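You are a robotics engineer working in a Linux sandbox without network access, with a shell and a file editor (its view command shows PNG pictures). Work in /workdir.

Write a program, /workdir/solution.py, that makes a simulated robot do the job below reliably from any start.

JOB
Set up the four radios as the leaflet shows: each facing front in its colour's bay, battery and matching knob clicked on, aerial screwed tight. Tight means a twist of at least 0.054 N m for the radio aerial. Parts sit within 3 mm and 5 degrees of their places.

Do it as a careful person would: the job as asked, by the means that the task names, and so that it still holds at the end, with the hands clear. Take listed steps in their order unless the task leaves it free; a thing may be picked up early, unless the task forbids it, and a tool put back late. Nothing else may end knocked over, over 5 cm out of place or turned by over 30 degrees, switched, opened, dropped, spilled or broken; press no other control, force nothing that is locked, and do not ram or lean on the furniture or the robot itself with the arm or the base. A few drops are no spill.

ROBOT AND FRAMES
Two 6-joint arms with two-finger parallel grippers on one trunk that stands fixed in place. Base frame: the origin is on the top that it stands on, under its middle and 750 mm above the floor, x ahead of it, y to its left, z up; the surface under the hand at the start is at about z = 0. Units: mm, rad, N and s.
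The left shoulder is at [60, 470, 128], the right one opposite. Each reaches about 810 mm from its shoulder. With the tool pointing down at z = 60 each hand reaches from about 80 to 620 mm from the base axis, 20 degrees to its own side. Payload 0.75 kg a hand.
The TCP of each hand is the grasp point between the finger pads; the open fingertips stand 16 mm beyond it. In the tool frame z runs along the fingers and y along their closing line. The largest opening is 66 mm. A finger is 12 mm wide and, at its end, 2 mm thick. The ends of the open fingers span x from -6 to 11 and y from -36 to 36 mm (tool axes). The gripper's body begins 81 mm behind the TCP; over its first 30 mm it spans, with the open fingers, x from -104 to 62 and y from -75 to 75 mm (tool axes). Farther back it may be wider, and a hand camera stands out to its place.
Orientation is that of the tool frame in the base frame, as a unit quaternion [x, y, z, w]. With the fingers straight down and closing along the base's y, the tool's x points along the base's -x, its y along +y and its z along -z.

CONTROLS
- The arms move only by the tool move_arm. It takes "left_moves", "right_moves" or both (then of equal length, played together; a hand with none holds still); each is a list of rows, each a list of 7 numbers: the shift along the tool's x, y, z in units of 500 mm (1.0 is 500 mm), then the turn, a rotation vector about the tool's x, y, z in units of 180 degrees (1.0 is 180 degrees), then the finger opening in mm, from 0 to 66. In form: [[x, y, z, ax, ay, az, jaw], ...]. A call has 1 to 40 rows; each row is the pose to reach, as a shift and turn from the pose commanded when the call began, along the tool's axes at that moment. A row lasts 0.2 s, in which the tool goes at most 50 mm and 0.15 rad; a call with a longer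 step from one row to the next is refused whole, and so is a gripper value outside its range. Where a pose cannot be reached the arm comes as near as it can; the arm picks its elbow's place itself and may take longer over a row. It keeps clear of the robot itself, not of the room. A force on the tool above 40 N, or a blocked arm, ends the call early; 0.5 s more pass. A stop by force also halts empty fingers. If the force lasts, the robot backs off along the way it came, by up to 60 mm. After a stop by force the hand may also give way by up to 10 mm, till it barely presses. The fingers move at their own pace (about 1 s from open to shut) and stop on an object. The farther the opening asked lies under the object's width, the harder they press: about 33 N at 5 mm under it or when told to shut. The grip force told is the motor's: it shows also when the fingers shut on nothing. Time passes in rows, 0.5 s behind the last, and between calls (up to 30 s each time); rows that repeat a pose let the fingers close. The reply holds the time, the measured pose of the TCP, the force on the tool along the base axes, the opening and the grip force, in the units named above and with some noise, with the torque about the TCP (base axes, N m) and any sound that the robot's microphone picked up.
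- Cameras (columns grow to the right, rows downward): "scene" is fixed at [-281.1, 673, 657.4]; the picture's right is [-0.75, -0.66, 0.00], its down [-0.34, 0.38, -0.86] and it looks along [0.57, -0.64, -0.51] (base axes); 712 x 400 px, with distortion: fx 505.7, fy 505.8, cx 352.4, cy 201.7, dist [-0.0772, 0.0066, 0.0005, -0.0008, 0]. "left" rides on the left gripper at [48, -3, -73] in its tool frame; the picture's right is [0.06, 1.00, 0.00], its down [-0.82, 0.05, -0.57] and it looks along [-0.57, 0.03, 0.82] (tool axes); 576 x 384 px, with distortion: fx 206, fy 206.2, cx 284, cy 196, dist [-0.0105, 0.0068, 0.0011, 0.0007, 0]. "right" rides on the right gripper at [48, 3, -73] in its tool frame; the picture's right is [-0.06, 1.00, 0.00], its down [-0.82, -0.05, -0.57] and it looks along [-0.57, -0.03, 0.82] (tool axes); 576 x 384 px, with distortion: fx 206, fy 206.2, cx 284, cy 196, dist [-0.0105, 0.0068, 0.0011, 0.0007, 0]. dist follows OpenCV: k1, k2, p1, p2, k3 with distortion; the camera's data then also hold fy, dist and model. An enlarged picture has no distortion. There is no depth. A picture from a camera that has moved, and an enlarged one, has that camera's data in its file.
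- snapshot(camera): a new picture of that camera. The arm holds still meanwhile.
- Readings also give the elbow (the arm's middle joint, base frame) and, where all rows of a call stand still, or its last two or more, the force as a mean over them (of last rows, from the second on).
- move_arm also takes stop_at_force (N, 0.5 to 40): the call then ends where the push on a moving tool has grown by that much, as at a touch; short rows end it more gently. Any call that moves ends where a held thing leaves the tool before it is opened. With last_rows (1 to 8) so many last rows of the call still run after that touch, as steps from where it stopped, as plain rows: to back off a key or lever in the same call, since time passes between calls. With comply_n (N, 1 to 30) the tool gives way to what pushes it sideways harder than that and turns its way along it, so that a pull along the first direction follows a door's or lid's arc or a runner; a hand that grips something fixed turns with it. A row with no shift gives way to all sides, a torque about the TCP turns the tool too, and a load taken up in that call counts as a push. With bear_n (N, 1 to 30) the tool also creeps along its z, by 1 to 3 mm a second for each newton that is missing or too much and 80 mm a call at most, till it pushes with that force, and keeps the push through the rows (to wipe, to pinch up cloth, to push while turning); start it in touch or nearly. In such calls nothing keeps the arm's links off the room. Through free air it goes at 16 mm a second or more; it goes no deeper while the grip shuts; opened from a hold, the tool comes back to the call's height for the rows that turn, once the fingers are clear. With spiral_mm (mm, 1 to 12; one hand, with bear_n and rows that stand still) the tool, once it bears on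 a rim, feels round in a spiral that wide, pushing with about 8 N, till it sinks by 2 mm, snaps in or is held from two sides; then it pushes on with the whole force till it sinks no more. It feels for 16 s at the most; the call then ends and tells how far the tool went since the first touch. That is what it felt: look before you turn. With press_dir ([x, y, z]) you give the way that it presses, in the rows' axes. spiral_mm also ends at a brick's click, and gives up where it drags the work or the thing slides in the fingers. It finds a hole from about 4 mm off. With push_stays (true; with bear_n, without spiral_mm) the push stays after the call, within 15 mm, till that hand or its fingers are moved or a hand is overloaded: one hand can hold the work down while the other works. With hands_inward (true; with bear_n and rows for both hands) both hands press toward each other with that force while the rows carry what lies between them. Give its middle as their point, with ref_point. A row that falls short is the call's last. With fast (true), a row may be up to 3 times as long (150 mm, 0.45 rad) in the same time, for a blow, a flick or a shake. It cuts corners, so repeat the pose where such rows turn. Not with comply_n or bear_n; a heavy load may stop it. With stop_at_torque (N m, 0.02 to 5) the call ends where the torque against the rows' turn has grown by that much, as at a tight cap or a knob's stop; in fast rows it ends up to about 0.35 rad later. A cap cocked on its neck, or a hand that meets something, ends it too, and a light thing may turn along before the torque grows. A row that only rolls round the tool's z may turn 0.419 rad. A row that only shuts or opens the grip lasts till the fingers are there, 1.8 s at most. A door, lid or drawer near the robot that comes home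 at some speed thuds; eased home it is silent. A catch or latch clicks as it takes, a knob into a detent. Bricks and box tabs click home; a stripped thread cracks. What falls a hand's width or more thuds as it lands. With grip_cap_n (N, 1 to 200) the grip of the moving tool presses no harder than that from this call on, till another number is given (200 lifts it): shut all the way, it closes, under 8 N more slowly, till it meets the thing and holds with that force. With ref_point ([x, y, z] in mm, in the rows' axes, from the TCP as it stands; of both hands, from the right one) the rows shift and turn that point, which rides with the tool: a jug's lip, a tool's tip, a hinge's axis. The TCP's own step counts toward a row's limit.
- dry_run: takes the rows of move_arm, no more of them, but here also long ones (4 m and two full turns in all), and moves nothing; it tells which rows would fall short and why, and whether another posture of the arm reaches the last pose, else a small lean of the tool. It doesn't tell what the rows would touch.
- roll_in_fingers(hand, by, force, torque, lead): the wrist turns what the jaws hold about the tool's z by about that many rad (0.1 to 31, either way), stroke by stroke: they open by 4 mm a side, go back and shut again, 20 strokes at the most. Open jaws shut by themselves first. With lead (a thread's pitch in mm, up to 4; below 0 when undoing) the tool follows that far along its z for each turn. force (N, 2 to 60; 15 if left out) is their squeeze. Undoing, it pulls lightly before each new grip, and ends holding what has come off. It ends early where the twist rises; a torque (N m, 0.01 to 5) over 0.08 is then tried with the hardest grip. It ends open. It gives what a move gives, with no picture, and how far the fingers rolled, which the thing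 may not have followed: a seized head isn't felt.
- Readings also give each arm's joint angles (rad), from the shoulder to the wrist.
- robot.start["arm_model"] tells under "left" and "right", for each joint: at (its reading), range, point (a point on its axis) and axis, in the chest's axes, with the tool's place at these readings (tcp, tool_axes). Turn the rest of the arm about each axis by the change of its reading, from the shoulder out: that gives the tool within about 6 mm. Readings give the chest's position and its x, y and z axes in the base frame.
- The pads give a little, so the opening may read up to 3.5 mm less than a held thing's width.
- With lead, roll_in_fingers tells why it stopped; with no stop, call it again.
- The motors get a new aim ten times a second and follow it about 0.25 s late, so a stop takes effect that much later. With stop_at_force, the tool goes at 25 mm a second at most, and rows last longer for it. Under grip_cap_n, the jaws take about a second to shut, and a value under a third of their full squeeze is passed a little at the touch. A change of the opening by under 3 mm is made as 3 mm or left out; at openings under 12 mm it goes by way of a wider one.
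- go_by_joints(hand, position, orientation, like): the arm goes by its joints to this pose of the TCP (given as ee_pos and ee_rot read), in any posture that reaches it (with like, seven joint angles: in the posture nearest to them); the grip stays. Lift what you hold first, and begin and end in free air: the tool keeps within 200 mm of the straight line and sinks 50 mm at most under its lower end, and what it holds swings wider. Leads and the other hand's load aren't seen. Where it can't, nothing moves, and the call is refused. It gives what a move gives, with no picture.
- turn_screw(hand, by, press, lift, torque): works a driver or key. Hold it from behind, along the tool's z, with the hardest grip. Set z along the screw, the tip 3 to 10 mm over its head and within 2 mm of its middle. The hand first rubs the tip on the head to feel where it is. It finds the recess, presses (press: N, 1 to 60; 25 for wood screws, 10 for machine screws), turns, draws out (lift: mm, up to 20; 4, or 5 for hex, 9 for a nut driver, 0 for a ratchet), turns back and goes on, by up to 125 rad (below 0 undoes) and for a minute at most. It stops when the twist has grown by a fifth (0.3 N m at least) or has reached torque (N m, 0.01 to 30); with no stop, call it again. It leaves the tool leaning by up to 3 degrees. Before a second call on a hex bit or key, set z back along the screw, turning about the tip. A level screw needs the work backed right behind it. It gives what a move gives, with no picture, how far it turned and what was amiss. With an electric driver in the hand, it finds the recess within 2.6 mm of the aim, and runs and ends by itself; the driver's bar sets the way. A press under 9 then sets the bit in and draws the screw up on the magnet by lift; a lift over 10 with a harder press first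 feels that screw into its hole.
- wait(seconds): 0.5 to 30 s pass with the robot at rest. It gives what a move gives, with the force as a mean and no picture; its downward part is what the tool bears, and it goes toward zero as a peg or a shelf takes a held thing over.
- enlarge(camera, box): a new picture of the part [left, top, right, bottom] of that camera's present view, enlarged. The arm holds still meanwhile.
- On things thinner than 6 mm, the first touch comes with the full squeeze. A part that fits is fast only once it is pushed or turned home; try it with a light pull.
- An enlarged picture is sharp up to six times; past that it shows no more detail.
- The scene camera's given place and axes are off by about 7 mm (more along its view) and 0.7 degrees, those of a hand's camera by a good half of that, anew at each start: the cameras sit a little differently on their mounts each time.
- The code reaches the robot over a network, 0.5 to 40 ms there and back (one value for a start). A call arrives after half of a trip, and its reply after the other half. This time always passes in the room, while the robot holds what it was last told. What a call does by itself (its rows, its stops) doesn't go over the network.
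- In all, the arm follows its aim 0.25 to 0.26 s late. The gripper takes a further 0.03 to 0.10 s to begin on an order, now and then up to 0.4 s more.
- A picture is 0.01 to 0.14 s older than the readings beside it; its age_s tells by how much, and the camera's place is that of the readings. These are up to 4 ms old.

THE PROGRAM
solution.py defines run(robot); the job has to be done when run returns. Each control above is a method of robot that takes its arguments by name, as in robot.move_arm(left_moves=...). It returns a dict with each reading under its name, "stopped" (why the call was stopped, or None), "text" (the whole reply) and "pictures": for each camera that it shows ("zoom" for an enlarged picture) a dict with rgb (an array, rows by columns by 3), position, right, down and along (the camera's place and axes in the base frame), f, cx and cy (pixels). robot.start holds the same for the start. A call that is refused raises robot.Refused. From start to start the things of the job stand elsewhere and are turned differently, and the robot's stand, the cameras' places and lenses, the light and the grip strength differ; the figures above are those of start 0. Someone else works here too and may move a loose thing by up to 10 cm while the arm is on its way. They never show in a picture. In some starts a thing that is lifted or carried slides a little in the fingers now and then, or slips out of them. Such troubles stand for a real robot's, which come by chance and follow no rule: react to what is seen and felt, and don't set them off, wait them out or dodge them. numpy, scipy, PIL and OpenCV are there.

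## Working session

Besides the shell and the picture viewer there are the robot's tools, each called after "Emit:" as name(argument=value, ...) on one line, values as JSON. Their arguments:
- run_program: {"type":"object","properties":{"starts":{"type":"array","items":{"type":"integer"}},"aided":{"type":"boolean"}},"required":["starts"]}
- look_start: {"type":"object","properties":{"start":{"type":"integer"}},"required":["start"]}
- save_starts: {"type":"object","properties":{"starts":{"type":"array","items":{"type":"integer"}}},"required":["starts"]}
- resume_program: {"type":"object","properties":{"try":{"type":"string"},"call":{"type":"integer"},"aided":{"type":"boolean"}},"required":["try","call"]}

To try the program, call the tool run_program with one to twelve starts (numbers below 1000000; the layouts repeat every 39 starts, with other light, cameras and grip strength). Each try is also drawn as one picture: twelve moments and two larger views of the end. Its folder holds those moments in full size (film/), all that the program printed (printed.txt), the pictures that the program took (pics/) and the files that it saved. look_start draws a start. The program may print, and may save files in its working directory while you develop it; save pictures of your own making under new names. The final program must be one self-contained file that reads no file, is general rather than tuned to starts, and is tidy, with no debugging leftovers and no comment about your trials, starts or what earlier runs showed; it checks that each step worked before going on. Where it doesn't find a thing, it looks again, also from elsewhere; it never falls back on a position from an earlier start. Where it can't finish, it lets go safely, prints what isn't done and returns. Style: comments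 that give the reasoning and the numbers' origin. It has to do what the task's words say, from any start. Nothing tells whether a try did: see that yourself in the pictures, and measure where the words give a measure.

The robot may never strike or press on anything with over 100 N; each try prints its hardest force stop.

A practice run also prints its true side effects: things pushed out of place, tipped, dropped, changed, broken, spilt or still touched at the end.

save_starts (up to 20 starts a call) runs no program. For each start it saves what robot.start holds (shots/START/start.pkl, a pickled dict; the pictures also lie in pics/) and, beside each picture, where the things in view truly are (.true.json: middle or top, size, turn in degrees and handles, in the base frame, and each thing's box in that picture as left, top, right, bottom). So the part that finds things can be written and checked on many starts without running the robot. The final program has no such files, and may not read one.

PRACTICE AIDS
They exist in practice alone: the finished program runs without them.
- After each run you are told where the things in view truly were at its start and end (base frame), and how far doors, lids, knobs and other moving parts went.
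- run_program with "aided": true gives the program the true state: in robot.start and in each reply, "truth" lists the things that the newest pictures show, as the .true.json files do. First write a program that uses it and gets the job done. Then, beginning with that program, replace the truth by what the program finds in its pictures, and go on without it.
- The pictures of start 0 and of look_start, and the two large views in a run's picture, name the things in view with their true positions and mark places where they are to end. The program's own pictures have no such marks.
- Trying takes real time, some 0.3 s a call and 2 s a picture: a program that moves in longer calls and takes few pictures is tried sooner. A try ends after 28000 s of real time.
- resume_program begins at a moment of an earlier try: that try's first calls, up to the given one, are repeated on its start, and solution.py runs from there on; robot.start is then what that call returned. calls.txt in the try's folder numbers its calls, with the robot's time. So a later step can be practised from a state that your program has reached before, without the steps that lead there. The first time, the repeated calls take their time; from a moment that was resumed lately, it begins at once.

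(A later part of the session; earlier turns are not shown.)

```bash
cd /workdir; cat src/c_shapes.py; cat dev/build.sh dev/hook.py
```

```text
# ---------------------------------------------------------------- the parts' shapes

class Shape:
    """A part in its own frame (origin under its middle, front toward -y): solids, which hide things
    and must not be hit, and short pieces of edge, which are looked for in pictures."""

    def __init__(self, tint=None, is_round=False, spacing=2.5):
        self.tint, self.is_round, self.spacing = tint, is_round, spacing
        self.boxes, self.rods = [], []
        self.edges = np.zeros((0, 14))      # centre, direction, the two faces' normals, rounding, side

    def add_edge(self, centres, direction, normal1, normal2, rounding, side=0):
        count = len(centres)
        columns = [np.broadcast_to(v, (count, 3)) for v in (centres, direction, normal1, normal2)]
        columns += [np.broadcast_to(v, count) for v in (rounding, side)]
        self.edges = np.r_[self.edges, np.column_stack(columns)]

    def steps(self, start, end):
        return np.linspace(start, end, max(3, int(np.linalg.norm(np.subtract(end, start)) / self.spacing)))

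    def box(self, low, high, rounding, open_end=0):
        """open_end -1 or 1: the bottom or top runs into another solid and shows no edge."""
        low, high = np.array(low, float), np.array(high, float)
        self.boxes.append((low, high, rounding))
        middle, half = (low + high) / 2, (high - low) / 2 - rounding
        for a, b, c in ((X, Y, Z), (Y, Z, X), (Z, X, Y)):
            for n1, n2 in itertools.product((b, -b), (c, -c)):
                if open_end == 0 or (n1 + n2)[2] != open_end:
                    corner, along = middle + (n1 + n2) * half, a * (half - 1)
                    self.add_edge(self.steps(corner - along, corner + along), a, n1, n2, rounding)
        return self

    def rod(self, x, y, heights, radii, rounding, rims):
        """An upright, slightly tapered cylinder; rims tells which of bottom (-1) and top (1) show."""
        self.rods.append((np.array([x, y]), heights, radii, rounding))
        angles = np.linspace(0, 2 * math.pi, int(5 * max(radii)), endpoint=False)
        out = np.c_[np.cos(angles), np.sin(angles), 0 * angles]
        for end, z, radius in zip((-1, 1), heights, radii):
            if end in rims:
                self.add_edge((x, y, z - end * rounding) + out * (radius - rounding), np.cross(Z, out),
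                              out, end * Z, rounding)
        axis = self.steps((x, y, heights[0] + rounding + 0.5), (x, y, heights[1] - rounding - 0.5))
        for side in (-1, 1):
            self.add_edge(axis, Z, 0 * Z, 0 * Z, np.interp(axis[:, 2], heights, radii), side)
        return self

    def mark(self, left, right, front, back, z):
        """A rectangle on a top face: a label, or the rim of a hole."""
        corners = np.array([(left, front, z), (right, front, z), (right, back, z), (left, back, z)], float)
        for a, b in zip(corners, np.roll(corners, -1, 0)):
            along = unit(b - a)
            self.add_edge(self.steps(a + along, b - along), along, Z, Z, 0.0)
        return self

    def outline(self, eye):
        """The edges as seen from eye: points, directions, outward normals, and which are silhouette.
        A rounded edge shows where the line of sight grazes it, or along its middle between two lit faces."""
        centre, along, n1, n2 = (self.edges[:, k:k + 3] for k in (0, 3, 6, 9))
        radius, side = self.edges[:, 12], self.edges[:, 13]
        sight = eye - centre
        sight -= along * np.sum(sight * along, 1)[:, None]
        lit1, lit2 = np.sum(sight * n1, 1) > radius, np.sum(sight * n2, 1) > radius
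        aside = np.cross(along, unit(sight))
        aside *= np.where(side != 0, side, np.sign(np.sum(aside * (n1 + n2), 1)))[:, None]
        near = np.minimum(radius / np.maximum(np.linalg.norm(sight, axis=1), 1e-6), 1)[:, None]
        silhouette = ~(lit1 & lit2)
        out = np.where(silhouette[:, None], near * unit(sight) + np.sqrt(1 - near ** 2) * aside, unit(n1 + n2))
        seen = lit1 | lit2 | ((side != 0) & (near[:, 0] < 0.8))
        return (centre + radius[:, None] * out)[seen], along[seen], out[seen], silhouette[seen]

    def hides(self, points, eye, margin=0.0):
        """Which lines from points to eye pass through the solids, grown by margin."""
        way = eye - points
        way = np.where(np.abs(way) < 1e-9, 1e-9, way)
        first, hidden = 0.3 / np.linalg.norm(way, axis=1), np.zeros(len(points), bool)
        for low, high, rounding in self.boxes:
            inset = 0.6 + 0.3 * rounding - margin
            a, b = (low + inset - points) / way, (high - inset - points) / way
            hidden |= np.maximum(np.minimum(a, b).max(1), first) < np.minimum(np.maximum(a, b).min(1), 1)
        for centre, heights, radii, rounding in self.rods:
            inset = 0.6 + 0.3 * rounding - margin
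            off, flat = points[:, :2] - centre, np.sum(way[:, :2] ** 2, 1)
            middle = -np.sum(off * way[:, :2], 1) / flat
            half = np.sqrt(np.maximum(middle ** 2 - (np.sum(off ** 2, 1) - (min(radii) - inset) ** 2) / flat, 0))
            a, b = ((z - points[:, 2]) / way[:, 2] for z in (heights[0] + inset, heights[1] - inset))
            enter = np.maximum.reduce([middle - half, np.minimum(a, b), first])
            hidden |= enter < np.minimum(np.minimum(middle + half, np.maximum(a, b)), 1)
        return hidden

    def distance(self, points):
        """From each point to the nearest solid."""
        gaps = [np.maximum(low - points, points - high) for low, high, _ in self.boxes]
        gaps += [np.c_[np.linalg.norm(points[:, :2] - centre, axis=1) - max(radii),
                       np.maximum(heights[0] - points[:, 2], points[:, 2] - heights[1])]
                 for centre, heights, radii, _ in self.rods]
        return np.min([np.linalg.norm(np.maximum(g, 0), axis=1) + np.minimum(g.max(1), 0) for g in gaps], 0)

    @property
    def height(self):
        return max([high[2] for _, high, _ in self.boxes] + [rod[1][1] for rod in self.rods])


# All sizes were measured by fitting these shapes to enlarged pictures of the parts.
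COLOURS = ('red', 'yellow', 'green', 'blue')    # the labels, from left to right as on the leaflet
BAY_X = (-117.0, -39.0, 39.0, 117.0)
BAY_Y, BAY_FLOOR, CHARGER_TOP, LABEL_Y = 14.0, 12.0, 34.0, -31.0
BOARD_TOP = 9.0
TOWER_TOP, TOWER_Y, SLEEVE_TOP = 98.0, -9.0, 42.0
STUD, SHAFT = (-12.8, TOWER_Y), (13.2, TOWER_Y)     # for the aerial and the knob
STUD_TOP, SHAFT_TOP = 104.5, 106.5

CHARGER = Shape(spacing=4.0).box((-160, -50, 0), (160, 50, CHARGER_TOP), 0.0, open_end=-1)
for x_bay in BAY_X:
    CHARGER.mark(x_bay - 26, x_bay + 26, LABEL_Y - 11, LABEL_Y + 11, CHARGER_TOP + 0.2)

RADIO = (Shape().box((-28, -20, 0), (28, 20, SLEEVE_TOP), 0.7)
         .box((-24, -19.8, SLEEVE_TOP - 4), (24, 1.7, TOWER_TOP), 2.0, open_end=-1)
         .rod(*STUD, (TOWER_TOP, STUD_TOP), (3, 3), 0.6, rims=(1,))
         .rod(*SHAFT, (TOWER_TOP, SHAFT_TOP), (3, 3), 0.6, rims=(1,)))
BATTERY = (Shape('grey').box((-26, -8.5, 35.5), (26, 8.5, 92), 1.8)
           .box((-24, -8.5, 0), (24, 5, 38.5), 1.0, open_end=1))
KNOB = Shape(is_round=True, spacing=1.5).rod(0, 0, (0, 17), (8.5, 8.0), 0.8, rims=(-1, 1))
AERIAL = (Shape('black', is_round=True, spacing=1.5).rod(0, 0, (0, 30), (7, 7), 0.5, rims=(-1,))
          .rod(0, 0, (36, 62), (5.4, 4.8), 1.9, rims=(1,)))
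BOARD = Shape().box((-120, -110, 0), (120, 110, BOARD_TOP), 1.5)
# On a board, each battery's holder lies so from an aerial's ring; the battery's contacts face the rings.
RING_X, RING_Y, HOLDER_HEIGHT = (-89.0, 31.0), -72.0, 13.5
HOLDERS = (('aerial', AERIAL, (0.0, 0.0)), ('battery', BATTERY, (29.0, 74.0)))


class Part:
    """A thing in the room. While it is held, in_hand is its pose in the tool frame."""

    def __init__(self, name, shape, colour=None, T=None):
        self.name, self.shape, self.colour, self.T = name, shape, colour, T
        self.tint = colour or shape.tint
        self.in_hand = None
        self.buried = 0.0       # so much of its foot is hidden in a holder
        self.home = None        # once it is fitted: the part that carries it

    def __str__(self):
        return f'{self.colour} {self.name}' if self.colour else self.name

#!/bin/bash
cd /workdir; cat src/*.py "$@" > solution.py; python -m py_compile solution.py && wc -l solution.py

# ---- DEV HOOK
import sys, pickle as _pk, traceback as _tb
np.set_printoptions(suppress=True,linewidth=200,precision=1)
_LOG=open('log.txt','w')
def L(*a): _LOG.write(f'[{len(REC.log)}] '+' '.join(str(x) for x in a)+'\n');_LOG.flush()
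class _Rec:
    def __init__(s,robot): s._r=robot;s.start=robot.start;s.Refused=robot.Refused;s.log=[]
    def __getattr__(s,n):
        f=getattr(s._r,n)
        def g(**k):
            STATES[len(s.log)]=_state()
            r=f(**k);s.log.append((n,k,r))
            odd=[l for l in r.get('text','').split('\n') if n not in('snapshot','enlarge') and not l.startswith(('left_','right_','chest','time_s','left joints','right joints','stops so'))]
            if odd: L('  !!',n,odd)
            return r
        return g
SEEN={};NOTES=[];STATES={};JOB=None
def _state():
    if JOB is None: return None
    P=JOB.parts;ix=lambda p:P.index(p) if p in P else None
    return _pk.dumps(dict(arms=[{k:(ix(v) if k=='held' else v) for k,v in a.__dict__.items() if k not in('robot','chain','reply','mount_misfit')} for a in JOB.arms],
      parts=[{k:(ix(v) if k=='home' else v) for k,v in p.__dict__.items() if k!='shape'} for p in P],active=None if JOB.active is None else JOB.arms.index(JOB.active)))
_SH=lambda n:globals()[n.upper()]
def restore(robot,run_name,call):
    global REC,JOB
    st,states=_pk.load(open(f'/workdir/runs/{run_name}/states.pkl','rb'));S=_pk.loads(states[call])
    REC=_Rec(robot);REC.start=st;REC.log=[('none',{},{})]*call;JOB=Job(REC);JOB.working=1
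    JOB.parts=[Part(p['name'],_SH(p['name'])) for p in S['parts']]
    for p,d in zip(JOB.parts,S['parts']):
        p.__dict__.update(d);p.home=None if d['home'] is None else JOB.parts[d['home']]
    JOB.charger=JOB.parts[0]
    for a,d in zip(JOB.arms,S['arms']):
        a.__dict__.update(d);a.held=None if d['held'] is None else JOB.parts[d['held']]
    JOB.active=None if S['active'] is None else JOB.arms[S['active']]
    return JOB
def part_named(n): return [p for p in JOB.parts if str(p)==n][0]
def _save():
    _pk.dump((REC.start,REC.log,NOTES),open('rec.pkl','wb'));_pk.dump((REC.start,STATES),open('states.pkl','wb'))
def _tw(T): v=to_twist(T);return np.r_[v[:3],v[3:]/DEG]
def _wrap(cls,name,after):
    f=getattr(cls,name)
    def g(s,*a,**k):
        r=f(s,*a,**k);after(s,r,*a,**k);return r
    setattr(cls,name,g)
def _v(s,r,arm,pic): s.idx=len(REC.log)-1
_wrap(View,'__init__',_v)
def _s(s,r,view,part,guess,doubt,others=(),*a,**k):
    if hasattr(JOB,'working') and not sys._getframe(2).f_code.co_name=='<genexpr>':
        NOTES.append(dict(idx=view.idx,side=view.arm.side,cal=view.arm.cal.copy(),white=view.arm.white,q=view.q,width=view.width,name=part.name,colour=part.colour,buried=part.buried,T=s.T,guess=guess,doubt=doubt,support=s.support,held=part.in_hand is not None,
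          others=[(o.name,o.colour,o.T.copy(),None if o.in_hand is None else o.in_hand.copy()) for o in others if o is not part]))
        L('    sight',len(NOTES)-1,part,'held' if part.in_hand is not None else '',f'sup {s.support:.2f} n {s.count}','d',_tw(inverse(view.tool@part.in_hand if part.in_hand is not None else part.T)@s.T) if part.T is not None else '')
_wrap(Sighting,'__init__',_s)
_wrap(Arm,'glide',lambda s,r,goal,*a,**k:L('    glide',s.miss(goal)[:3],s.miss(goal)[3:]/DEG,s.force))
_wrap(Arm,'press',lambda s,r,d,*a,**k:L('     press',d,k,'tip',apply(s.tool,s.tip()),'F',s.force,'w',s.width,'t',s.reply['time_s']))
_wrap(Arm,'roll',lambda s,r,a,*b,**k:L('     roll',round(a,2),'->',round(r,2),'F',s.force,'Tq',s.reply[s.side+'_wrist_torque'][2],'w',s.width,'g',s.reply[s.side+'_grasp_force']) if a>0 else 0)
_push=Arm.push
def _p(s,g,*b):
    i=len(REC.log);_push(s,g,*b);F=np.array([r[s.side+'_wrist_force'] for _,_,r in REC.log[i:]])
    L('     push',s.miss(g)[:3],s.miss(g)[3:]/DEG,'steps',len(F),'Fmax %.0f lat %.0f'%(F[:,2].max(),np.hypot(F[:,0],F[:,1]).max()),'F',s.force,s.clicked)
Arm.push=_p
_wrap(Job,'pick',lambda s,r,arm,part,*a:L('  picked',r,arm.side,part,'w',arm.width,None if part.in_hand is None else part.in_hand[:3,3]))
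_wrap(Job,'survey_board',lambda s,r,arm,*a:L('survey',arm.side,arm.cal[:6]/DEG,arm.cal[6:9],arm.cal[9:12]/DEG,arm.cal[12:15],[(str(p),p.T[:2,3],round(yaw_of(p.T)/DEG)) for p in s.parts]))
def _co(s,r,arm,part,carrier):
    if part.in_hand is not None: L('   rel',_tw(inverse(s.seat_of(part,carrier))@arm.tool@part.in_hand)[:5])
_wrap(Job,'check_carrier',_co)
_wrap(Job,'centre_on',lambda s,r,arm,part:L('     centred',apply(inverse(arm.tool),apply(part.T,20*Z))))
_wrap(Job,'find_again',lambda s,r,part:L('  FOUND AGAIN',part,part.T[:3,3]))
_inst=Job.install
def _install(s,part,carrier,*a):
    s.working=1;L('install',part,carrier);_inst(s,part,carrier,*a);L('  done',part,_tw(inverse(s.seat_of(part,carrier))@part.T))
Job.install=_install
def run(robot):
    global REC,JOB
    REC=_Rec(robot);JOB=Job(REC)
    try: JOB.run()
    except Exception: L(_tb.format_exc());print(_tb.format_exc().strip().split('\n')[-1])
    finally: _save()
def experiment(run_name,call):
    def deco(f):
        def run(robot):
            job=restore(robot,run_name,call)
            try: f(job,job.active)
            except Exception: L(_tb.format_exc());print(_tb.format_exc().strip().split('\n')[-1])
            finally: _save()
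        globals()['run']=run
    return deco
```

```bash
cd /workdir; cat src/d_vision.py
```

```text
# ---------------------------------------------------------------- pictures

def finger_corners(width):
    """One finger's corners in the tool frame, at its tip and well back, on the side of +y."""
    y = width / 2
    return np.array([(-2.4, y, 16), (7.6, y, 16), (-2.4, y + 2, 16), (7.6, y + 2, 16),
                     (-16, y, -65), (28, y, -65), (-16, y + 32, -65), (30, y + 32, -65)])


class View:
    """A hand camera's picture, with the joint readings at which it was taken."""

    def __init__(self, arm, picture):
        self.arm, self.width = arm, arm.width
        self.q = arm.chain.solve(camera_pose(picture) @ inverse(arm.mount), arm.q)
        self.focal = np.array([picture['f'], picture.get('fy', picture['f'])])
        self.centre = np.array([picture['cx'], picture['cy']])
        self.dist = picture.get('dist')
        image = cv2.GaussianBlur(picture['rgb'].astype(np.float32), (0, 0), 0.7)
        self.size = np.array(image.shape[1::-1])
        if arm.white is None:
            arm.white = self.table_colour(image)
        self.image = image / arm.white      # the table reads 1 in each channel, whatever the light
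        self.tints = {}
        self.update()

    @staticmethod
    def table_colour(image):
        """In an overview, the table is the brighter of the nearly colourless things above the fingers."""
        pixels = image[:len(image) // 3].reshape(-1, 3)
        pixels = pixels[pixels.min(1) >= min(0.78, np.quantile(pixels.min(1) / (pixels.max(1) + 1), 0.8))
                        * (pixels.max(1) + 1)]
        light = pixels.sum(1)
        return np.median(pixels[light >= 0.8 * np.quantile(light, 0.9)], 0).astype(np.float32)

    def update(self):
        """Takes over the arm's present calibration."""
        self.tool = self.arm.tool_at(self.q)
        self.T = self.tool @ self.arm.eye()
        mask = np.zeros(self.image.shape[:2], np.uint8)
        for side in (-1, 1):
            corners = apply(inverse(self.arm.eye()), finger_corners(self.width) * (1, side, 1))
            cv2.fillConvexPoly(mask, cv2.convexHull(self.project(corners).astype(np.int32)), 1)
        self.fingers = cv2.dilate(mask, np.ones((3 + 2 * int(self.focal[0] / 150),) * 2, np.uint8))

    def project(self, points):
        """From the camera frame to pixels."""
        xy = points[..., :2] / np.maximum(points[..., 2:], 1.0)
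        if self.dist is not None:
            k1, k2, p1, p2 = self.dist[:4]
            r2 = np.minimum(np.sum(xy * xy, -1, keepdims=True), 4.0)
            xy = xy * (1 + k1 * r2 + k2 * r2 * r2 + 2 * (xy @ (p2, p1))[..., None]) + r2 * (p2, p1)
        return self.centre + self.focal * xy

    def pixels(self, points):
        return self.project(apply(inverse(self.T), points))

    def on_level(self, pixel, z):
        """Where the line of sight through a pixel meets that height (the slight distortion left out)."""
        ray = self.T[:3, :3] @ np.r_[(pixel - self.centre) / self.focal, 1]
        return self.T[:3, 3] + ray * (z - self.T[2, 3]) / min(ray[2], -0.01)

    def shows(self, pixels, in_front=False):
        """Which pixels lie in the picture and clear of the fingers, or are known to be in front of them."""
        inside = np.all((pixels > 3) & (pixels < self.size - 4), -1)
        u, v = np.moveaxis(np.clip(pixels, 0, self.size - 1).astype(int), -1, 0)
        return inside & ((self.fingers[v, u] == 0) | in_front)

    @staticmethod
    def sample(image, pixels):
        pixels = np.ascontiguousarray(pixels, np.float32)
        return cv2.remap(image, pixels, None, cv2.INTER_LINEAR, borderMode=cv2.BORDER_REPLICATE)

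    def tint(self, name):
        """How well each pixel fits a colour, from 0 to 1. Yellow needs a high saturation to part it
        from the boards' wood, whose hue is near."""
        if name not in self.tints:
            hue, saturation, value = cv2.split(cv2.cvtColor(self.image, cv2.COLOR_RGB2HSV))
            if name == 'black':
                fit = (0.42 - value) / 0.12
            elif name == 'grey':
                fit = np.minimum((0.26 - saturation) / 0.1, (value - 0.3) / 0.1)
            else:
                middle, spread, least = {'red': (2, 18, 0.35), 'yellow': (50, 14, 0.58), 'green': (135, 45, 0.25),
                                         'blue': (222, 30, 0.33), 'wood': (33, 14, 0.18)}[name]
                off = np.abs((hue - middle + 180) % 360 - 180)
                fit = np.minimum.reduce([(spread - off) / 5, (saturation - least) / 0.1, (value - 0.15) / 0.08])
            self.tints[name] = np.clip(fit, 0, 1).astype(np.float32)
        return self.tints[name]

    def outline(self, part, T, others):
        """The edges of part, standing at T, that this picture should show, in the part's frame."""
        eye = apply(inverse(T), self.T[:3, 3])
        points, along, out, silhouette = part.shape.outline(eye)
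        world = apply(T, points)
        # Nothing between the fingers is hidden by them, but black shows only against the gap, and only in outline.
        black = part.tint == 'black'
        between = np.abs(apply(inverse(self.tool), world)[:, 1]) < self.width / 2 + (-0.5 if black else 2)
        keep = self.shows(self.pixels(world), between) & (points[:, 2] >= part.buried - 0.5) & (silhouette | (not black))
        keep[keep] = ~part.shape.hides(points[keep], eye)
        for other in others:
            if other is not part and keep.any():
                back = inverse(other.T if other.in_hand is None else self.tool @ other.in_hand)
                keep[keep] = ~other.shape.hides(apply(back, world[keep]), apply(back, self.T[:3, 3]), 0.5)
        return points[keep], along[keep], out[keep], silhouette[keep]

    def edges_near(self, pixels, normals, reach, dark=False):
        """For each pixel the offset along its normal to the likeliest edge, and that edge's contrast.
        For a dark thing, only edges count that get lighter along the normal."""
        offsets = np.arange(-reach - 1.5, reach + 1.51, 0.5)
        lines = pixels[:, None] + offsets[:, None] * normals[:, None]
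        sideways = normals[:, None, ::-1] * (1, -1)
        profile = sum(self.sample(self.image, lines + k * sideways) for k in (-1.5, 0, 1.5)) / 3
        slope = profile[:, 2:] - profile[:, :-2]
        slope = np.linalg.norm(np.maximum(slope, 0) if dark else slope, axis=2)
        before, peak, after = slope[:, :-2], slope[:, 1:-1], slope[:, 2:]
        offsets = offsets[2:-2]
        merit = np.where((peak >= before) & (peak > after), np.sqrt(peak) * np.exp(-0.5 * (offsets / reach) ** 2), 0)
        best = np.arange(len(merit)), merit.argmax(1)
        between = (before[best] - after[best]) / np.minimum(before[best] - 2 * peak[best] + after[best], -1e-9)
        return offsets[best[1]] + np.clip(between, -1, 1) / 4, np.where(merit[best] > 0, peak[best], 0)


def normals_in_picture(view, to_camera, points, along, out=None):
    """The pixels of edge points and the edges' normals there, on the side of `out` if that is given."""
    pixels = view.project(apply(to_camera, points))
    normals = unit(view.project(apply(to_camera, points + 0.2 * along)) - pixels)[:, ::-1] * (-1, 1)
    if out is not None:
        normals[np.sum(normals * (view.project(apply(to_camera, points + out)) - pixels), 1) < 0] *= -1
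    return pixels, normals


def spread(across, up, tilt, yaw):
    """Uncertainty of a part's pose, in mm and degrees."""
    return np.array([across, across, up, tilt * DEG, tilt * DEG, yaw * DEG])


class Sighting:
    """A part's pose fitted to the edges in one picture, starting from a guess that is good to within
    the first of reaches (mm). The fit is held toward `expected` by the uncertainty `doubt`."""

    def __init__(self, view, part, guess, doubt, others=(), reaches=(2.0, 1.2, 0.8, 0.5, 0.5), expected=None):
        self.view, self.part, self.T = view, part, guess
        self.support, self.count = 0.0, 0
        expected = guess if expected is None else expected
        for reach in reaches:
            points, along, out, silhouette = view.outline(part, self.T, others)
            if len(points) < 12:
                self.support = 0.0
                return
            to_camera = inverse(view.T) @ self.T
            pixels, normals = normals_in_picture(view, to_camera, points, along, out)
            scale = view.focal[0] / np.median(apply(to_camera, points)[:, 2])       # pixels per mm
            offsets, contrast = view.edges_near(pixels, normals, max(2.0, reach * scale), part.tint == 'black')
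            slopes = np.stack([np.sum((view.project(apply(to_camera, points + 0.01 * axis)) - pixels) * normals, 1)
                               for axis in (X, Y, Z)], 1) / 0.01
            J = np.c_[slopes, np.cross(points, slopes)]
            # An edge is good to a fraction of a pixel plus what the shapes lack; one that is faint,
            # or a crease in a rounded surface, counts for less.
            noise = (0.7 + 0.3 * scale) * np.where(silhouette | (part.shape is CHARGER), 1.0, 2.0)
            trust = np.clip((contrast - 0.015) / 0.04, 0, 1) / noise ** 2
            off, step = to_twist(inverse(expected) @ self.T), np.zeros(6)
            for _ in range(4):
                weights = trust / (1 + ((offsets - J @ step) / max(0.6, reach * scale / 2.5)) ** 2)
                H = J.T @ (J * weights[:, None])
                step = np.linalg.solve(H + np.diag(doubt ** -2.0), J.T @ (weights * offsets) - off / doubt ** 2)
            self.T = self.T @ from_twist(step)
            rest = offsets - J @ step
            self.support = np.mean((np.abs(rest) < max(0.9, 0.45 * scale)) & (contrast > 0.025))
        self.count = len(points)
        self.in_camera = inverse(view.T) @ self.T
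        # What this picture alone says of the pose, as six equations, none trusted beyond 0.2 mm or 0.1 degrees.
        floor = spread(0.2, 0.2, 0.1, 0.1)
        u, s, v = np.linalg.svd(J * floor * np.sqrt(weights)[:, None], full_matrices=False)
        self.rows = (s / np.hypot(1, s))[:, None] * v / floor
        self.rest = u.T @ (rest * np.sqrt(weights)) / np.hypot(1, s)

    def misfit(self, in_camera):
        return self.rows @ to_twist(inverse(self.in_camera) @ in_camera) - self.rest


def lattice(radius, step, first=X, second=Y):
    line = np.arange(-radius, radius + 0.01, step)
    return np.array([a * first + b * second for a in line for b in line])


def scan(views, part, T, slides, others=()):
    """Slides the part's outline over a lattice of shifts. Gives the best score and pose; the score is
    near 1 if the outline lies on edges, with the part's colour inside and not outside."""
    step = np.linalg.norm(slides[1] - slides[0])
    total, weight = np.zeros(len(slides)), 1e-6
    for view in views:
        points, along, out, silhouette = view.outline(part, T, others)
        eye = apply(inverse(T), view.T[:3, 3])
        # A view that shows little of the outline says little, or a part could be "found" behind any other.
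        whole, _, _, rim = part.shape.outline(eye)
        share = min(1.0, 1.4 * silhouette.sum() / np.sum(rim & (whole[:, 2] >= part.buried - 0.5)))
        silhouette &= ~part.shape.hides(eye + 3 * (points + 2 * out - eye), eye)    # not against itself
        pick = np.linspace(0, len(points) - 1, min(len(points), 110)).astype(int)
        if silhouette[pick].sum() < 6:
            continue
        points, along, out, silhouette = points[pick], along[pick], out[pick], silhouette[pick]
        to_camera = inverse(view.T) @ T
        _, normals = normals_in_picture(view, to_camera, points, along, out)
        gap = max(1.5, step * view.focal[0] / np.median(apply(to_camera, points)[:, 2]))
        slid = view.pixels(apply(T, points) + slides[:, None])
        inner, outer = slid - gap * normals, slid + gap * normals
        contrast = np.linalg.norm(view.sample(view.image, inner) - view.sample(view.image, outer), axis=2)
        tint = view.tint(part.tint)
        border = (view.sample(tint, inner) * (1 - 0.7 * view.sample(tint, outer)))[:, silhouette]
        total += share * (0.4 * np.minimum(contrast / 0.2, 1).mean(1) + 0.6 * border.mean(1))
        weight += share
    best = total.argmax()
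    return total[best] / max(weight, 0.35 * len(views)), shift(*slides[best]) @ T


def ground_grid(middle, reach, level):
    """Points 3 mm apart, up to reach from middle along x and y."""
    line = np.arange(-reach, reach, 3.0)
    return np.stack(np.meshgrid(middle[0] + line, middle[1] + line, [level], indexing='ij'), -1)[:, :, 0]


def tint_map(views, tint, grid, probes):
    """For each grid point, how well the views show that colour at the probes' offsets from it."""
    total, seen = 0.0, 0.0
    for view, probe in itertools.product(views, probes):
        pixels = view.pixels(grid + probe)
        shown = view.shows(pixels)
        total, seen = total + shown * view.sample(view.tint(tint), pixels), seen + shown
    return total / (seen + 0.3)


def likely_spots(views, part, grid, count):
    """Up to count grid points where all views show the part's colour along an upright line and
    something else around it."""
    height, radius = part.shape.height, 16 if part.shape.is_round else 42
    core = tint_map(views, part.tint, grid, [f * height * Z for f in (0.45, 0.65, 0.85)])
    ring = tint_map(views, part.tint, grid, [turn(Z * a * DEG) @ (radius, 0, 0.65 * height) for a in range(0, 360, 60)])
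    merit = cv2.GaussianBlur(core - 0.8 * ring, (0, 0), radius / 16)
    spots = []
    while len(spots) < count and merit.max() > 0.2:
        spots.append(grid[np.unravel_index(merit.argmax(), merit.shape)])
        merit[np.linalg.norm(grid - spots[-1], axis=2) < 0.7 * radius] = 0
    return spots


def search(views, part, spots, others=(), yaws=range(0, 360, 15)):
    """The best standing pose of the part near each spot, with its score, best first."""
    found = []
    for spot in spots:
        if part.shape.is_round:
            _, T = scan(views, part, shift(*spot), lattice(9, 1.5), others)
            found.append(scan(views, part, T, lattice(2, 1), others))
            continue
        rough = [scan(views, part, upright(*spot, yaw * DEG), lattice(15, 3), others) for yaw in yaws]
        rough.sort(key=lambda hit: -hit[0])
        found.append(max((scan(views, part, T @ upright(0, 0, 0, yaw * DEG), lattice(3, 1), others)
                          for _, T in rough[:4] for yaw in (-8, -4, 0, 4, 8)), key=lambda hit: hit[0]))
    return sorted(found, key=lambda hit: -hit[0])


def board_outline(views, near):
    """A board's pose but for a half turn: its rectangle has wood just inside and, unlike a wooden
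    floor, none just outside. None if there is no such place."""
    grid = ground_grid(near, 240, 0.0)
    wood = tint_map(views, 'wood', grid, [BOARD_TOP * Z]).astype(np.float32)
    cells, hits = ground_grid((0, 0), 180, 0.0), []
    for yaw in np.arange(0, 180, 2) * DEG:
        beyond = np.max(np.abs(cells @ turn(Z * yaw))[..., :2] - BOARD.boxes[0][1][:2], -1)
        kernel = -np.sign(beyond) * (np.abs(beyond) < 10)
        merit = cv2.filter2D(wood, -1, kernel / np.sum(kernel > 0), borderType=cv2.BORDER_CONSTANT)
        hits.append((merit.max(), upright(*grid[np.unravel_index(merit.argmax(), merit.shape)], yaw)))
    score, T = max(hits, key=lambda hit: hit[0])
    return T if score > 0.3 else None


def charger_from_labels(view):
    """The charger's pose as this view sees it, from two or more of its labels; None without them.
    Good to some millimetres even before the arm is calibrated."""
    blobs = []
    for colour, x in zip(COLOURS, BAY_X):
        mask = (view.tint(colour) > 0.5).astype(np.uint8)
        for contour in cv2.findContours(mask, cv2.RETR_EXTERNAL, cv2.CHAIN_APPROX_NONE)[0]:
            if len(contour) < 30 or not view.shows(contour[:, 0]).all():
                continue
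            flat = np.array([view.on_level(p, CHARGER_TOP)[:2] for p in contour[::2, 0]], np.float32)
            middle, sides, _ = cv2.minAreaRect(flat)
            if 40 < max(sides) < 66 and 15 < min(sides) < 30 and cv2.contourArea(flat) > 0.75 * np.prod(sides):
                blobs.append((x, np.array(middle)))
    best = []
    for (x1, p1), (x2, p2) in itertools.combinations(blobs, 2):
        if x1 != x2 and abs(np.linalg.norm((p2 - p1) / (x2 - x1)) - 1) < 0.2:
            row = [(x, p) for x, p in blobs if np.linalg.norm(p1 + (x - x1) * (p2 - p1) / (x2 - x1) - p) < 14]
            if len(row) > len(best):
                best = row
    if not best:
        return None
    (x1, p1), (x2, p2) = best[0], best[-1]
    guess = upright(*p1, 0, math.atan2(*(p2 - p1)[::-1])) @ shift(-x1, -LABEL_Y)
    labels = np.array([(x, LABEL_Y, CHARGER_TOP) for x, _ in best])
    pixels = view.pixels([(*p, CHARGER_TOP) for _, p in best])
    loose = spread(30, 10, 2, 10) if not view.arm.cal[:6].any() else spread(30, 3, 0.6, 10)

    def misfit(v):
        return np.r_[(view.pixels(apply(guess @ from_twist(v * loose), labels)) - pixels).ravel() / 0.5, v]

    return guess @ from_twist(least_squares(misfit, np.zeros(6)).x * loose)


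def calibrate_mount(arm, views):
    """Finds how the camera sits on the hand from three edges of each finger: the tip, the far inner
    edge and the near outer edge."""
    lines = []
    for view in views:
        y = view.width / 2
        ends = [((-1.6, y, 16), (6.8, y, 16)), ((-2.7, y, 14), (-7.2, y, -14)), ((8.1, y + 2.4, 14), (15.1, y + 11.3, -14))]
        points = np.concatenate([np.linspace(a, b, 14) for a, b in ends])
        along = np.repeat([unit(np.subtract(b, a)) for a, b in ends], 14, 0)
        lines.append((np.r_[points, points * (1, -1, 1)], np.r_[along, along * (1, -1, 1)]))

    def contrast(move):
        total = 0.0
        for view, (points, along) in zip(views, lines):
            pixels, normals = normals_in_picture(view, inverse(arm.mount @ shift(*move)), points, along)
            inner, outer = (view.sample(view.tint('black'), pixels[None] + k * normals) for k in (-5, 5))
            total += np.abs(inner - outer).sum()
        return total

    mount = np.zeros(6)
    for radius, step in ((12, 2.0), (2, 0.7)):
        line = np.arange(-radius, radius + 0.01, step)
        mount[:3] = max((mount[:3] + move for move in itertools.product(line, repeat=3)), key=contrast)
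    for reach in (8, 5, 3, 3):
        targets = []
        for view, (points, along) in zip(views, lines):
            pixels, normals = normals_in_picture(view, inverse(arm.mount @ from_twist(mount)), points, along)
            offsets, strength = view.edges_near(pixels, normals, reach)
            targets.append((pixels + offsets[:, None] * normals, normals * (strength > 0.03)[:, None]))

        def misfit(v):
            back = inverse(arm.mount @ from_twist(v))
            return np.concatenate([np.sum((view.project(apply(back, points)) - pixels) * normals, 1)
                                   for view, (points, _), (pixels, normals) in zip(views, lines, targets)]
                                  + [v / Arm.SPREAD[12:18]])

        mount = least_squares(misfit, mount, loss='soft_l1', x_scale=Arm.SPREAD[12:18]).x
    arm.cal[12:18] = mount
    arm.mount_misfit = misfit
    return np.median(np.abs(misfit(mount)))


def calibrate(arm, sightings, movable):
    """Fits the arm's calibration, and the places of the movable parts, to all its sightings."""
    count = len(arm.cal)
    views = {s.view for s in sightings}
    scales = np.r_[Arm.SPREAD, np.tile([30, 30, 10 * DEG], len(movable))]

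    def places(v):
        moved = {part: part.T @ upright(x, y, 0, yaw) for part, (x, y, yaw) in zip(movable, v[count:].reshape(-1, 3))}
        return {s.part: moved.get(s.part, s.part.T) for s in sightings}

    def misfit(scaled):
        v = scaled * scales
        cameras = {view: inverse(arm.tool_at(view.q, v[:count]) @ arm.eye(v[:count])) for view in views}
        at = places(v)
        errors = [s.misfit(cameras[s.view] @ at[s.part]) for s in sightings]
        # A sighting that is far off, as of a part that was moved since, loses its say.
        errors = [e * (1 + e @ e / 20) ** -0.4 for e in errors]
        fingers = arm.mount_misfit(v[12:18])
        return np.concatenate(errors + [0.5 * fingers / (1 + fingers ** 2) ** 0.25, scaled])

    start = np.r_[arm.cal, np.zeros(3 * len(movable))] / scales
    v = least_squares(misfit, start, max_nfev=15, ftol=1e-3, diff_step=1e-5).x * scales
    arm.cal = v[:count]
    for part, T in places(v).items():
        part.T = T
    for view in views:
        view.update()
```

```bash
cd /workdir; sed -n 1,330p src/e_job.py
```

```text
# ---------------------------------------------------------------- the job

class Fit:
    """How a kind of part is held and where it belongs on the part that carries it."""

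    def __init__(self, centre, off_axis, closing, width, opening, seat, entry, sunk):
        self.centre = np.array(centre, float)   # where the TCP goes, in the part's frame
        self.off_axis = off_axis                # that point's place along the tool's x
        self.closing = closing                  # tool yaws that put the pads on its faces; None if round
        self.width, self.opening = width, opening
        self.seat = seat
        self.entry = entry                      # height over the seat at which it first meets its carrier
        self.sunk = sunk                        # and below which it stands by itself and may be let go

    def grasp(self, yaw):
        return hand_down(self.centre, yaw) @ shift(x=-self.off_axis)

    def fills(self, opening):
        """Is this what shut fingers read on the part? The pads give by up to 3.5 mm."""
        return self.width - 5 < opening < self.width + 2


FITS = {
    # By the tower's front and back, clear of the button on its side.
    'radio': Fit((0, TOWER_Y, 88), PAD_X, (0, math.pi), 21.5, 36, None, CHARGER_TOP - BAY_FLOOR, 3),
    # By its narrow sides, which stay free when it is home.
    'battery': Fit((0, 0, 88), PAD_X, (math.pi / 2, -math.pi / 2), 52, 63, shift(0, 12.0, 6.0), 36, 20),
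    # The fingertips end 3.5 mm over its foot.
    'knob': Fit((0, 0, 19.5), PAD_X, None, 16.5, 28, shift(*SHAFT, TOWER_TOP), SHAFT_TOP - TOWER_TOP, 4.5),
    # Near the wrist's axis, for rolling, and with the fingertips higher than the knob beside it.
    'aerial': Fit((0, 0, 36), 1.0, None, 14, 26, shift(*STUD, TOWER_TOP), STUD_TOP - TOWER_TOP, 4.8),
}


# N m: well over the 0.054 asked for, and under the 0.14 at which the fingers slip on the aerial.
TIGHTEN = 0.08
SLACK = 12.0            # beyond STRETCH, a lean of up to 3 degrees still reaches
THREAD = 6 * math.pi    # the aerial seats after three turns


def hand_points(opening):
    """Points on the fingers, the gripper's body and the camera, in the tool frame."""
    corners = finger_corners(opening)
    finger = np.concatenate([corners[:4] + f * (corners[4:] - corners[:4]) for f in np.linspace(0, 1, 9)])
    body = [(x, y, -81) for x in np.linspace(-104, 62, 12) for y in np.linspace(-75, 75, 11)]
    camera = [(x, y, -58) for x in (35, 50, 65) for y in (-22, 0, 22)]
    return np.r_[finger, finger * (1, -1, 1), body, camera]


class Job:
    def __init__(self, robot):
        self.robot = robot
        self.arms = [Arm(robot, 'right'), Arm(robot, 'left')]
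        self.charger = Part('charger', CHARGER)
        self.parts = []         # everything whose place is known
        self.active = None      # the one arm that may be away from its resting place

    # ---- looking

    def snapshot(self, arm):
        return View(arm, self.robot.snapshot(camera=arm.side)['pictures'][arm.side])

    def enlarge(self, arm, box):
        return View(arm, self.robot.enlarge(camera=arm.side, box=[int(v) for v in box])['pictures']['zoom'])

    def zoom(self, arm, points, margin):
        """An enlarged picture that takes in these points and margin mm around them."""
        lens = self.robot.start['pictures'][arm.side]
        size = np.array(lens['rgb'].shape[1::-1])
        seen = apply(inverse(arm.tool @ arm.eye()), points)
        depth = np.maximum(seen[:, 2:], 20)
        pixels = (lens['cx'], lens['cy']) + lens['f'] * seen[:, :2] / depth
        low, high = (pixels - lens['f'] * margin / depth).min(0), (pixels + lens['f'] * margin / depth).max(0)
        half = size / 2 * np.clip(np.max((high - low) / size), 1 / 6, 1)
        middle = np.clip((low + high) / 2, half, size - half)
        return self.enlarge(arm, np.r_[middle - half, middle + half])

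    def view_pose(self, arm, target, distance, yaw, pitch=0.0, roll=0.0):
        """Tool pose that puts target into the band of the picture above the fingers."""
        R = hand_down(target, yaw)[:3, :3] @ turn((roll, pitch, 0))
        sight = turn(-6 * DEG * Y) @ Z
        return pose(R, target - R @ (arm.mount[:3, 3] + distance * sight))

    def look_from(self, arm, T):
        self.travel(arm, T)
        return self.snapshot(arm)

    def check_standing(self, arm, part):
        """Measures a part from where the hand is now. False if it is not about where it was."""
        view = self.zoom(arm, apply(part.T, part.shape.edges[:, :3]), 12)
        yaws = (0,) if part.shape.is_round else (0, -5, 5, -10, 10)
        score, T = max((scan([view], part, part.T @ upright(0, 0, 0, yaw * DEG), lattice(9, 1), self.parts)
                        for yaw in yaws), key=lambda hit: hit[0])
        sighting = Sighting(view, part, T, spread(3, 1.2, 0.3, 4), self.parts)
        # Of a fitted part, which cannot have gone far, a strip may be all that shows.
        if sighting.support < 0.6 or (score < 0.45 and part.home is None):
            return False
        part.T = sighting.T
        return True

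    def check_charger(self, arm, x):
        """Measures the charger around the place x on its long axis."""
        view = self.snapshot(arm)
        sighting = Sighting(view, self.charger, self.charger.T, spread(3, 1.2, 0.3, 1), self.parts, (4, 3, 2, 1, 1))
        if sighting.support < 0.55:
            return False
        view = self.zoom(arm, apply(sighting.T, [(x + dx, y, CHARGER_TOP) for dx in (-60, 60) for y in (-50, 50)]), 5)
        close = Sighting(view, self.charger, sighting.T, spread(1, 0.7, 0.2, 0.3), self.parts, (1.5, 1, 0.7, 0.7))
        self.charger.T = close.T if close.support > 0.55 else sighting.T
        return True

    def check_held(self, arm):
        """Measures how the part sits in the fingers. It can only have slid or swung between the pads."""
        part = arm.held
        if arm.width < FITS[part.name].width - 6:
            raise self.dropped(arm)
        # One picture tells a knob's distance only to 2 mm, so its height is mostly kept.
        doubt = spread(2, 0.3, 0.7, 3) if part.name == 'knob' else spread(2, 2, 3, 3)
        swings = (0,) if part.name == 'knob' else (0, -7, 7, -14, 14)
        moves = [pose(turn(swing * DEG * Y), (0, 0, slide)) for swing in swings for slide in range(-6, 28, 3)]
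        for _ in range(3):
            view = self.zoom(arm, apply(arm.tool @ part.in_hand, part.shape.edges[:, :3]), 6)
            best = kept = Sighting(view, part, view.tool @ part.in_hand, doubt, self.parts)

            def merit(sighting):
                """A pose far from the last has to fit much better: with half of the part hidden, many fit a little."""
                return sighting.support - (0.25 if np.linalg.norm(sighting.T[:3, 3] - kept.T[:3, 3]) > 4 else 0.05)

            if kept.support < (0.9 if part.name == 'aerial' else 0.75):
                other = max((Sighting(view, part, view.tool @ move @ part.in_hand, doubt, self.parts)
                             for move in moves + [shift(x=-2.5), shift(x=2.5)]), key=merit)
                best = other if merit(other) > kept.support else kept
            part.in_hand = inverse(view.tool) @ best.T
            if best is kept:
                break
        if best.support < 0.4:
            raise Trouble(f'the {part} cannot be made out in the fingers')

    def dropped(self, arm):
        part = arm.held
        self.hand_off(arm)
        return Lost(part)

    # ---- survey

    def survey_charger(self, arm):
        """Finds the charger and calibrates the arm on it. Gives the sightings."""
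        sightings = []

        def sight(view):
            guess = charger_from_labels(view)
            if guess is None and len(sightings) >= 3:
                guess = self.charger.T
            if guess is not None:
                sighting = Sighting(view, self.charger, guess, spread(10, 10, 4, 4), reaches=(5, 4, 3, 2, 1, 1))
                if sighting.support > 0.6:
                    sightings.append(sighting)
                    if self.charger.T is None:
                        self.charger.T = upright(*sighting.T[:2, 3], 0, yaw_of(sighting.T))
                        self.parts.append(self.charger)
                    calibrate(arm, sightings, [self.charger] if arm is self.arms[0] else [])

        for x, y, yaw in ((255, 150, 180), (170, 150, 180), (340, 150, 180), (250, 60, 90), (250, 60, -90)):
            view = self.look_from(arm, self.view_pose(arm, (x, arm.sign * y, CHARGER_TOP), 340, yaw * DEG))
            if arm.mount_misfit is None:
                fingers = []
                for opening in (24, 66):
                    arm.grip(opening)
                    fingers.append(self.enlarge(arm, (200, 100, 380, 220)))
                calibrate_mount(arm, fingers)
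                view.update()
            sight(view)
            if sightings:
                break
        else:
            raise Trouble('the charger was not found')
        # Views along it, from both sides, across it and leaning, so that every joint takes several angles.
        for along, distance, yaw, pitch, roll in ((40, 250, 0, 0, 0), (20, 270, 0, -18, 0), (20, 260, 0, 12, -15),
                                                  (80, 240, 90, 0, 0), (60, 240, 180, 0, 0), (30, 270, 180, 10, 15)):
            middle, axis = apply(self.charger.T, (0, -8, CHARGER_TOP)), self.charger.T[:3, 0]
            target = middle + along * axis * np.sign(axis @ (arm.chain.shoulder - middle))
            yaw = yaw_of(self.charger.T) + (90 + yaw) * DEG
            sight(self.look_from(arm, self.view_pose(arm, target, distance, yaw, pitch * DEG, roll * DEG)))
        if len(sightings) < 4:
            raise Trouble(f'the {arm.side} arm could not be calibrated')
        return sightings

    def is_free(self, part, T):
        """Could the part stand at T without being inside another?"""
        axis = apply(T, np.outer(np.linspace(4, part.shape.height, 6), Z))
        return all(other.shape.distance(apply(inverse(other.T), axis)).min() > 4
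                   for other in self.parts if other is not part and other.in_hand is None and other.name != 'board')

    def level_at(self, point):
        """The height of the board or the table under a point."""
        boards = [part for part in self.parts if part.name == 'board']
        on_board = any(BOARD.distance(apply(inverse(board.T), [(*point[:2], 4)]))[0] < 0 for board in boards)
        return BOARD_TOP if on_board else 0.0

    def places_of(self, views, part, middle, reach, level=None):
        """Free places around middle where the part may stand in these views, with their scores, best first."""
        spots = likely_spots(views, part, ground_grid(middle, reach, BOARD_TOP), 8)
        spots = [np.r_[spot[:2], self.level_at(spot) if level is None else level] for spot in spots]
        spots = [spot for spot in spots if self.is_free(part, shift(*spot))][:5 if part.shape.is_round else 3]
        return [hit for hit in search(views, part, spots, self.parts) if self.is_free(part, hit[1])]

    def in_holders(self, views, T):
        """The aerials and batteries that a board at T would hold, each with its best places."""
        found = []
        for x, (name, shape, offset) in itertools.product(RING_X, HOLDERS):
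            part = Part(name, shape, T=T @ shift(x + offset[0], RING_Y + offset[1], BOARD_TOP))
            part.buried = HOLDER_HEIGHT
            if self.is_free(part, part.T):
                found.append((part, search(views, part, [part.T[:3, 3]], self.parts, [yaw_of(part.T) / DEG])))
        return found

    def survey_board(self, arm, sightings):
        """Finds the board on this arm's side and the parts on it, and calibrates the arm on them as well."""
        views, found, board = [], [], Part('board', BOARD)

        def add(part, hits):
            # A knob is so small that a corner of the radio of its colour scores nearly 0.5 too.
            if hits and hits[0][0] > (0.6 if part.name == 'knob' else 0.45):
                part.T = hits[0][1]
                found.append(part)
                self.parts.append(part)

        for stations in (((215, 310, 180), (340, 310, 180), (290, 240, 90), (290, 380, 90)),
                         ((180, 220, 150), (380, 220, 210), (180, 400, 210), (380, 400, 150))):
            views += [self.look_from(arm, self.view_pose(arm, (x, arm.sign * y, 40), 310, arm.sign * yaw * DEG))
                      for x, y, yaw in stations]
            if board.T is None:
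                T = board_outline(views, (280, arm.sign * 310))
                if T is None:
                    continue
                board.T = max((T, T @ upright(0, 0, 0, math.pi)),
                              key=lambda T: sum(hits[0][0] for _, hits in self.in_holders(views, T)))
                self.parts.append(board)
            for part, hits in self.in_holders(views, board.T):
                add(part, hits)
            for part in self.missing():
                if part.colour:
                    add(part, self.places_of(views, part, board.T[:2, 3], 135, BOARD_TOP))
            for reaches in ((4, 3, 2, 1.5), (2, 1.5, 1)):
                more = [Sighting(view, part, part.T, spread(3, 2, 0.7, 3), self.parts, reaches)
                        for view in views for part in found]
                movable = found + ([self.charger] if arm is self.arms[0] else [])
                calibrate(arm, sightings + [s for s in more if s.support > 0.6], movable)
            if len(found) >= 8:
                break

    def missing(self):
        """Those of the sixteen parts whose place is not known."""
        parts = []
        for name, shape in (('radio', RADIO), ('battery', BATTERY), ('knob', KNOB), ('aerial', AERIAL)):
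            known = [part.colour for part in self.parts if part.name == name]
            if shape.tint is None:
                parts += [Part(name, shape, colour) for colour in COLOURS if colour not in known]
            else:
                parts += [Part(name, shape) for _ in COLOURS[len(known):]]
        return parts

    def find_again(self, part):
        """Looks for a part that is not where it was: first around that place, then all over the table."""
        for x, y in [part.T[:2, 3], (260, 0), (280, 300), (280, -300)]:
            arm = self.arms[int(y > 0)]
            views = [self.look_from(arm, self.view_pose(arm, (x + dx, y + dy, 30), 310, yaw * DEG))
                     for dx, dy, yaw in ((-60, 0, 180), (60, 0, 180), (0, -60, 90), (0, 60, -90))]
            hits = self.places_of(views, part, (x, y), 160)
            if hits and hits[0][0] > 0.58:
                part.T = hits[0][1]
                return
        raise Trouble(f'the {part} was not found again')

    # ---- moving about

    def safe_height(self):
        tops = [part.T[2, 3] + part.shape.height for part in self.parts if part.in_hand is None]
        return max(tops + [BOARD_TOP + RADIO.height]) + 22     # the tool may sag by 10 mm on the way

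    def raised(self, arm, T):
        return shift(z=max(0.0, self.safe_height() - apply(T, arm.tip())[2])) @ T

    def move(self, arm, T, pace=35.0):
        if not arm.move(T, pace):
            if arm.held is not None and 'left the tool' in arm.reply['text']:
                raise self.dropped(arm)
            raise Trouble(f'the {arm.side} arm was stopped on its way')

    def rise(self, arm):
        above = self.raised(arm, arm.tool)
        if above[2, 3] - arm.tool[2, 3] > 10:
            self.move(arm, above, 20)

    def rest(self, arm):
        self.rise(arm)
        self.move(arm, hand_down((280, arm.sign * 430, 290), math.pi))

    def travel(self, arm, T):
        """Up, across over everything, and down to T. The other arm is sent out of the way first."""
        if self.active not in (None, arm):
            self.rest(self.active)
        self.active = arm
        self.rise(arm)
        above = self.raised(arm, T)
        self.move(arm, above)
        if above[2, 3] - T[2, 3] > 1:
            self.move(arm, T, 20)

    def clearance(self, T, opening, ignore):
        """The least gap between the hand at T, or on its way down there, and the things around."""
        points = apply(T, hand_points(opening))
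        points = np.concatenate([points + z * Z for z in (0, 25, 50)])
        gaps = [part.shape.distance(apply(inverse(part.T), points)).min()
                for part in self.parts if part is not ignore and part.name != 'board']
        return min(gaps + [np.linalg.norm(points[:, :2], axis=1).min() - 60])      # the robot's own mast

    def grasps(self, part, T, goal=None, slack=0.0):
        """The ways to hold the part at T and, without letting go, at goal: (merit, arm, tool pose in the
        part's frame). Room for the fingers counts most, then a bent arm and an unwound wrist."""
        fit, ways = FITS[part.name], []
        for arm, yaw in itertools.product(self.arms, fit.closing or np.arange(0, 360, 15) * DEG):
            grasp = fit.grasp(yaw)
            tools = [T @ grasp] + ([] if goal is None else [shift(z=5) @ goal @ grasp])
            far = max(arm.stretch(tool) for tool in tools)
            # A round part may arrive at any yaw.
            rolls = [abs(arm.roll_at(tool)) for tool in tools[:1 if part.shape.is_round else 2]]
            if far < STRETCH + slack and max(rolls) < ROLL_LIMIT:
                merit = min(self.clearance(tools[0], fit.opening, part), 12) - 0.5 * rolls[0] - far / 100
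```

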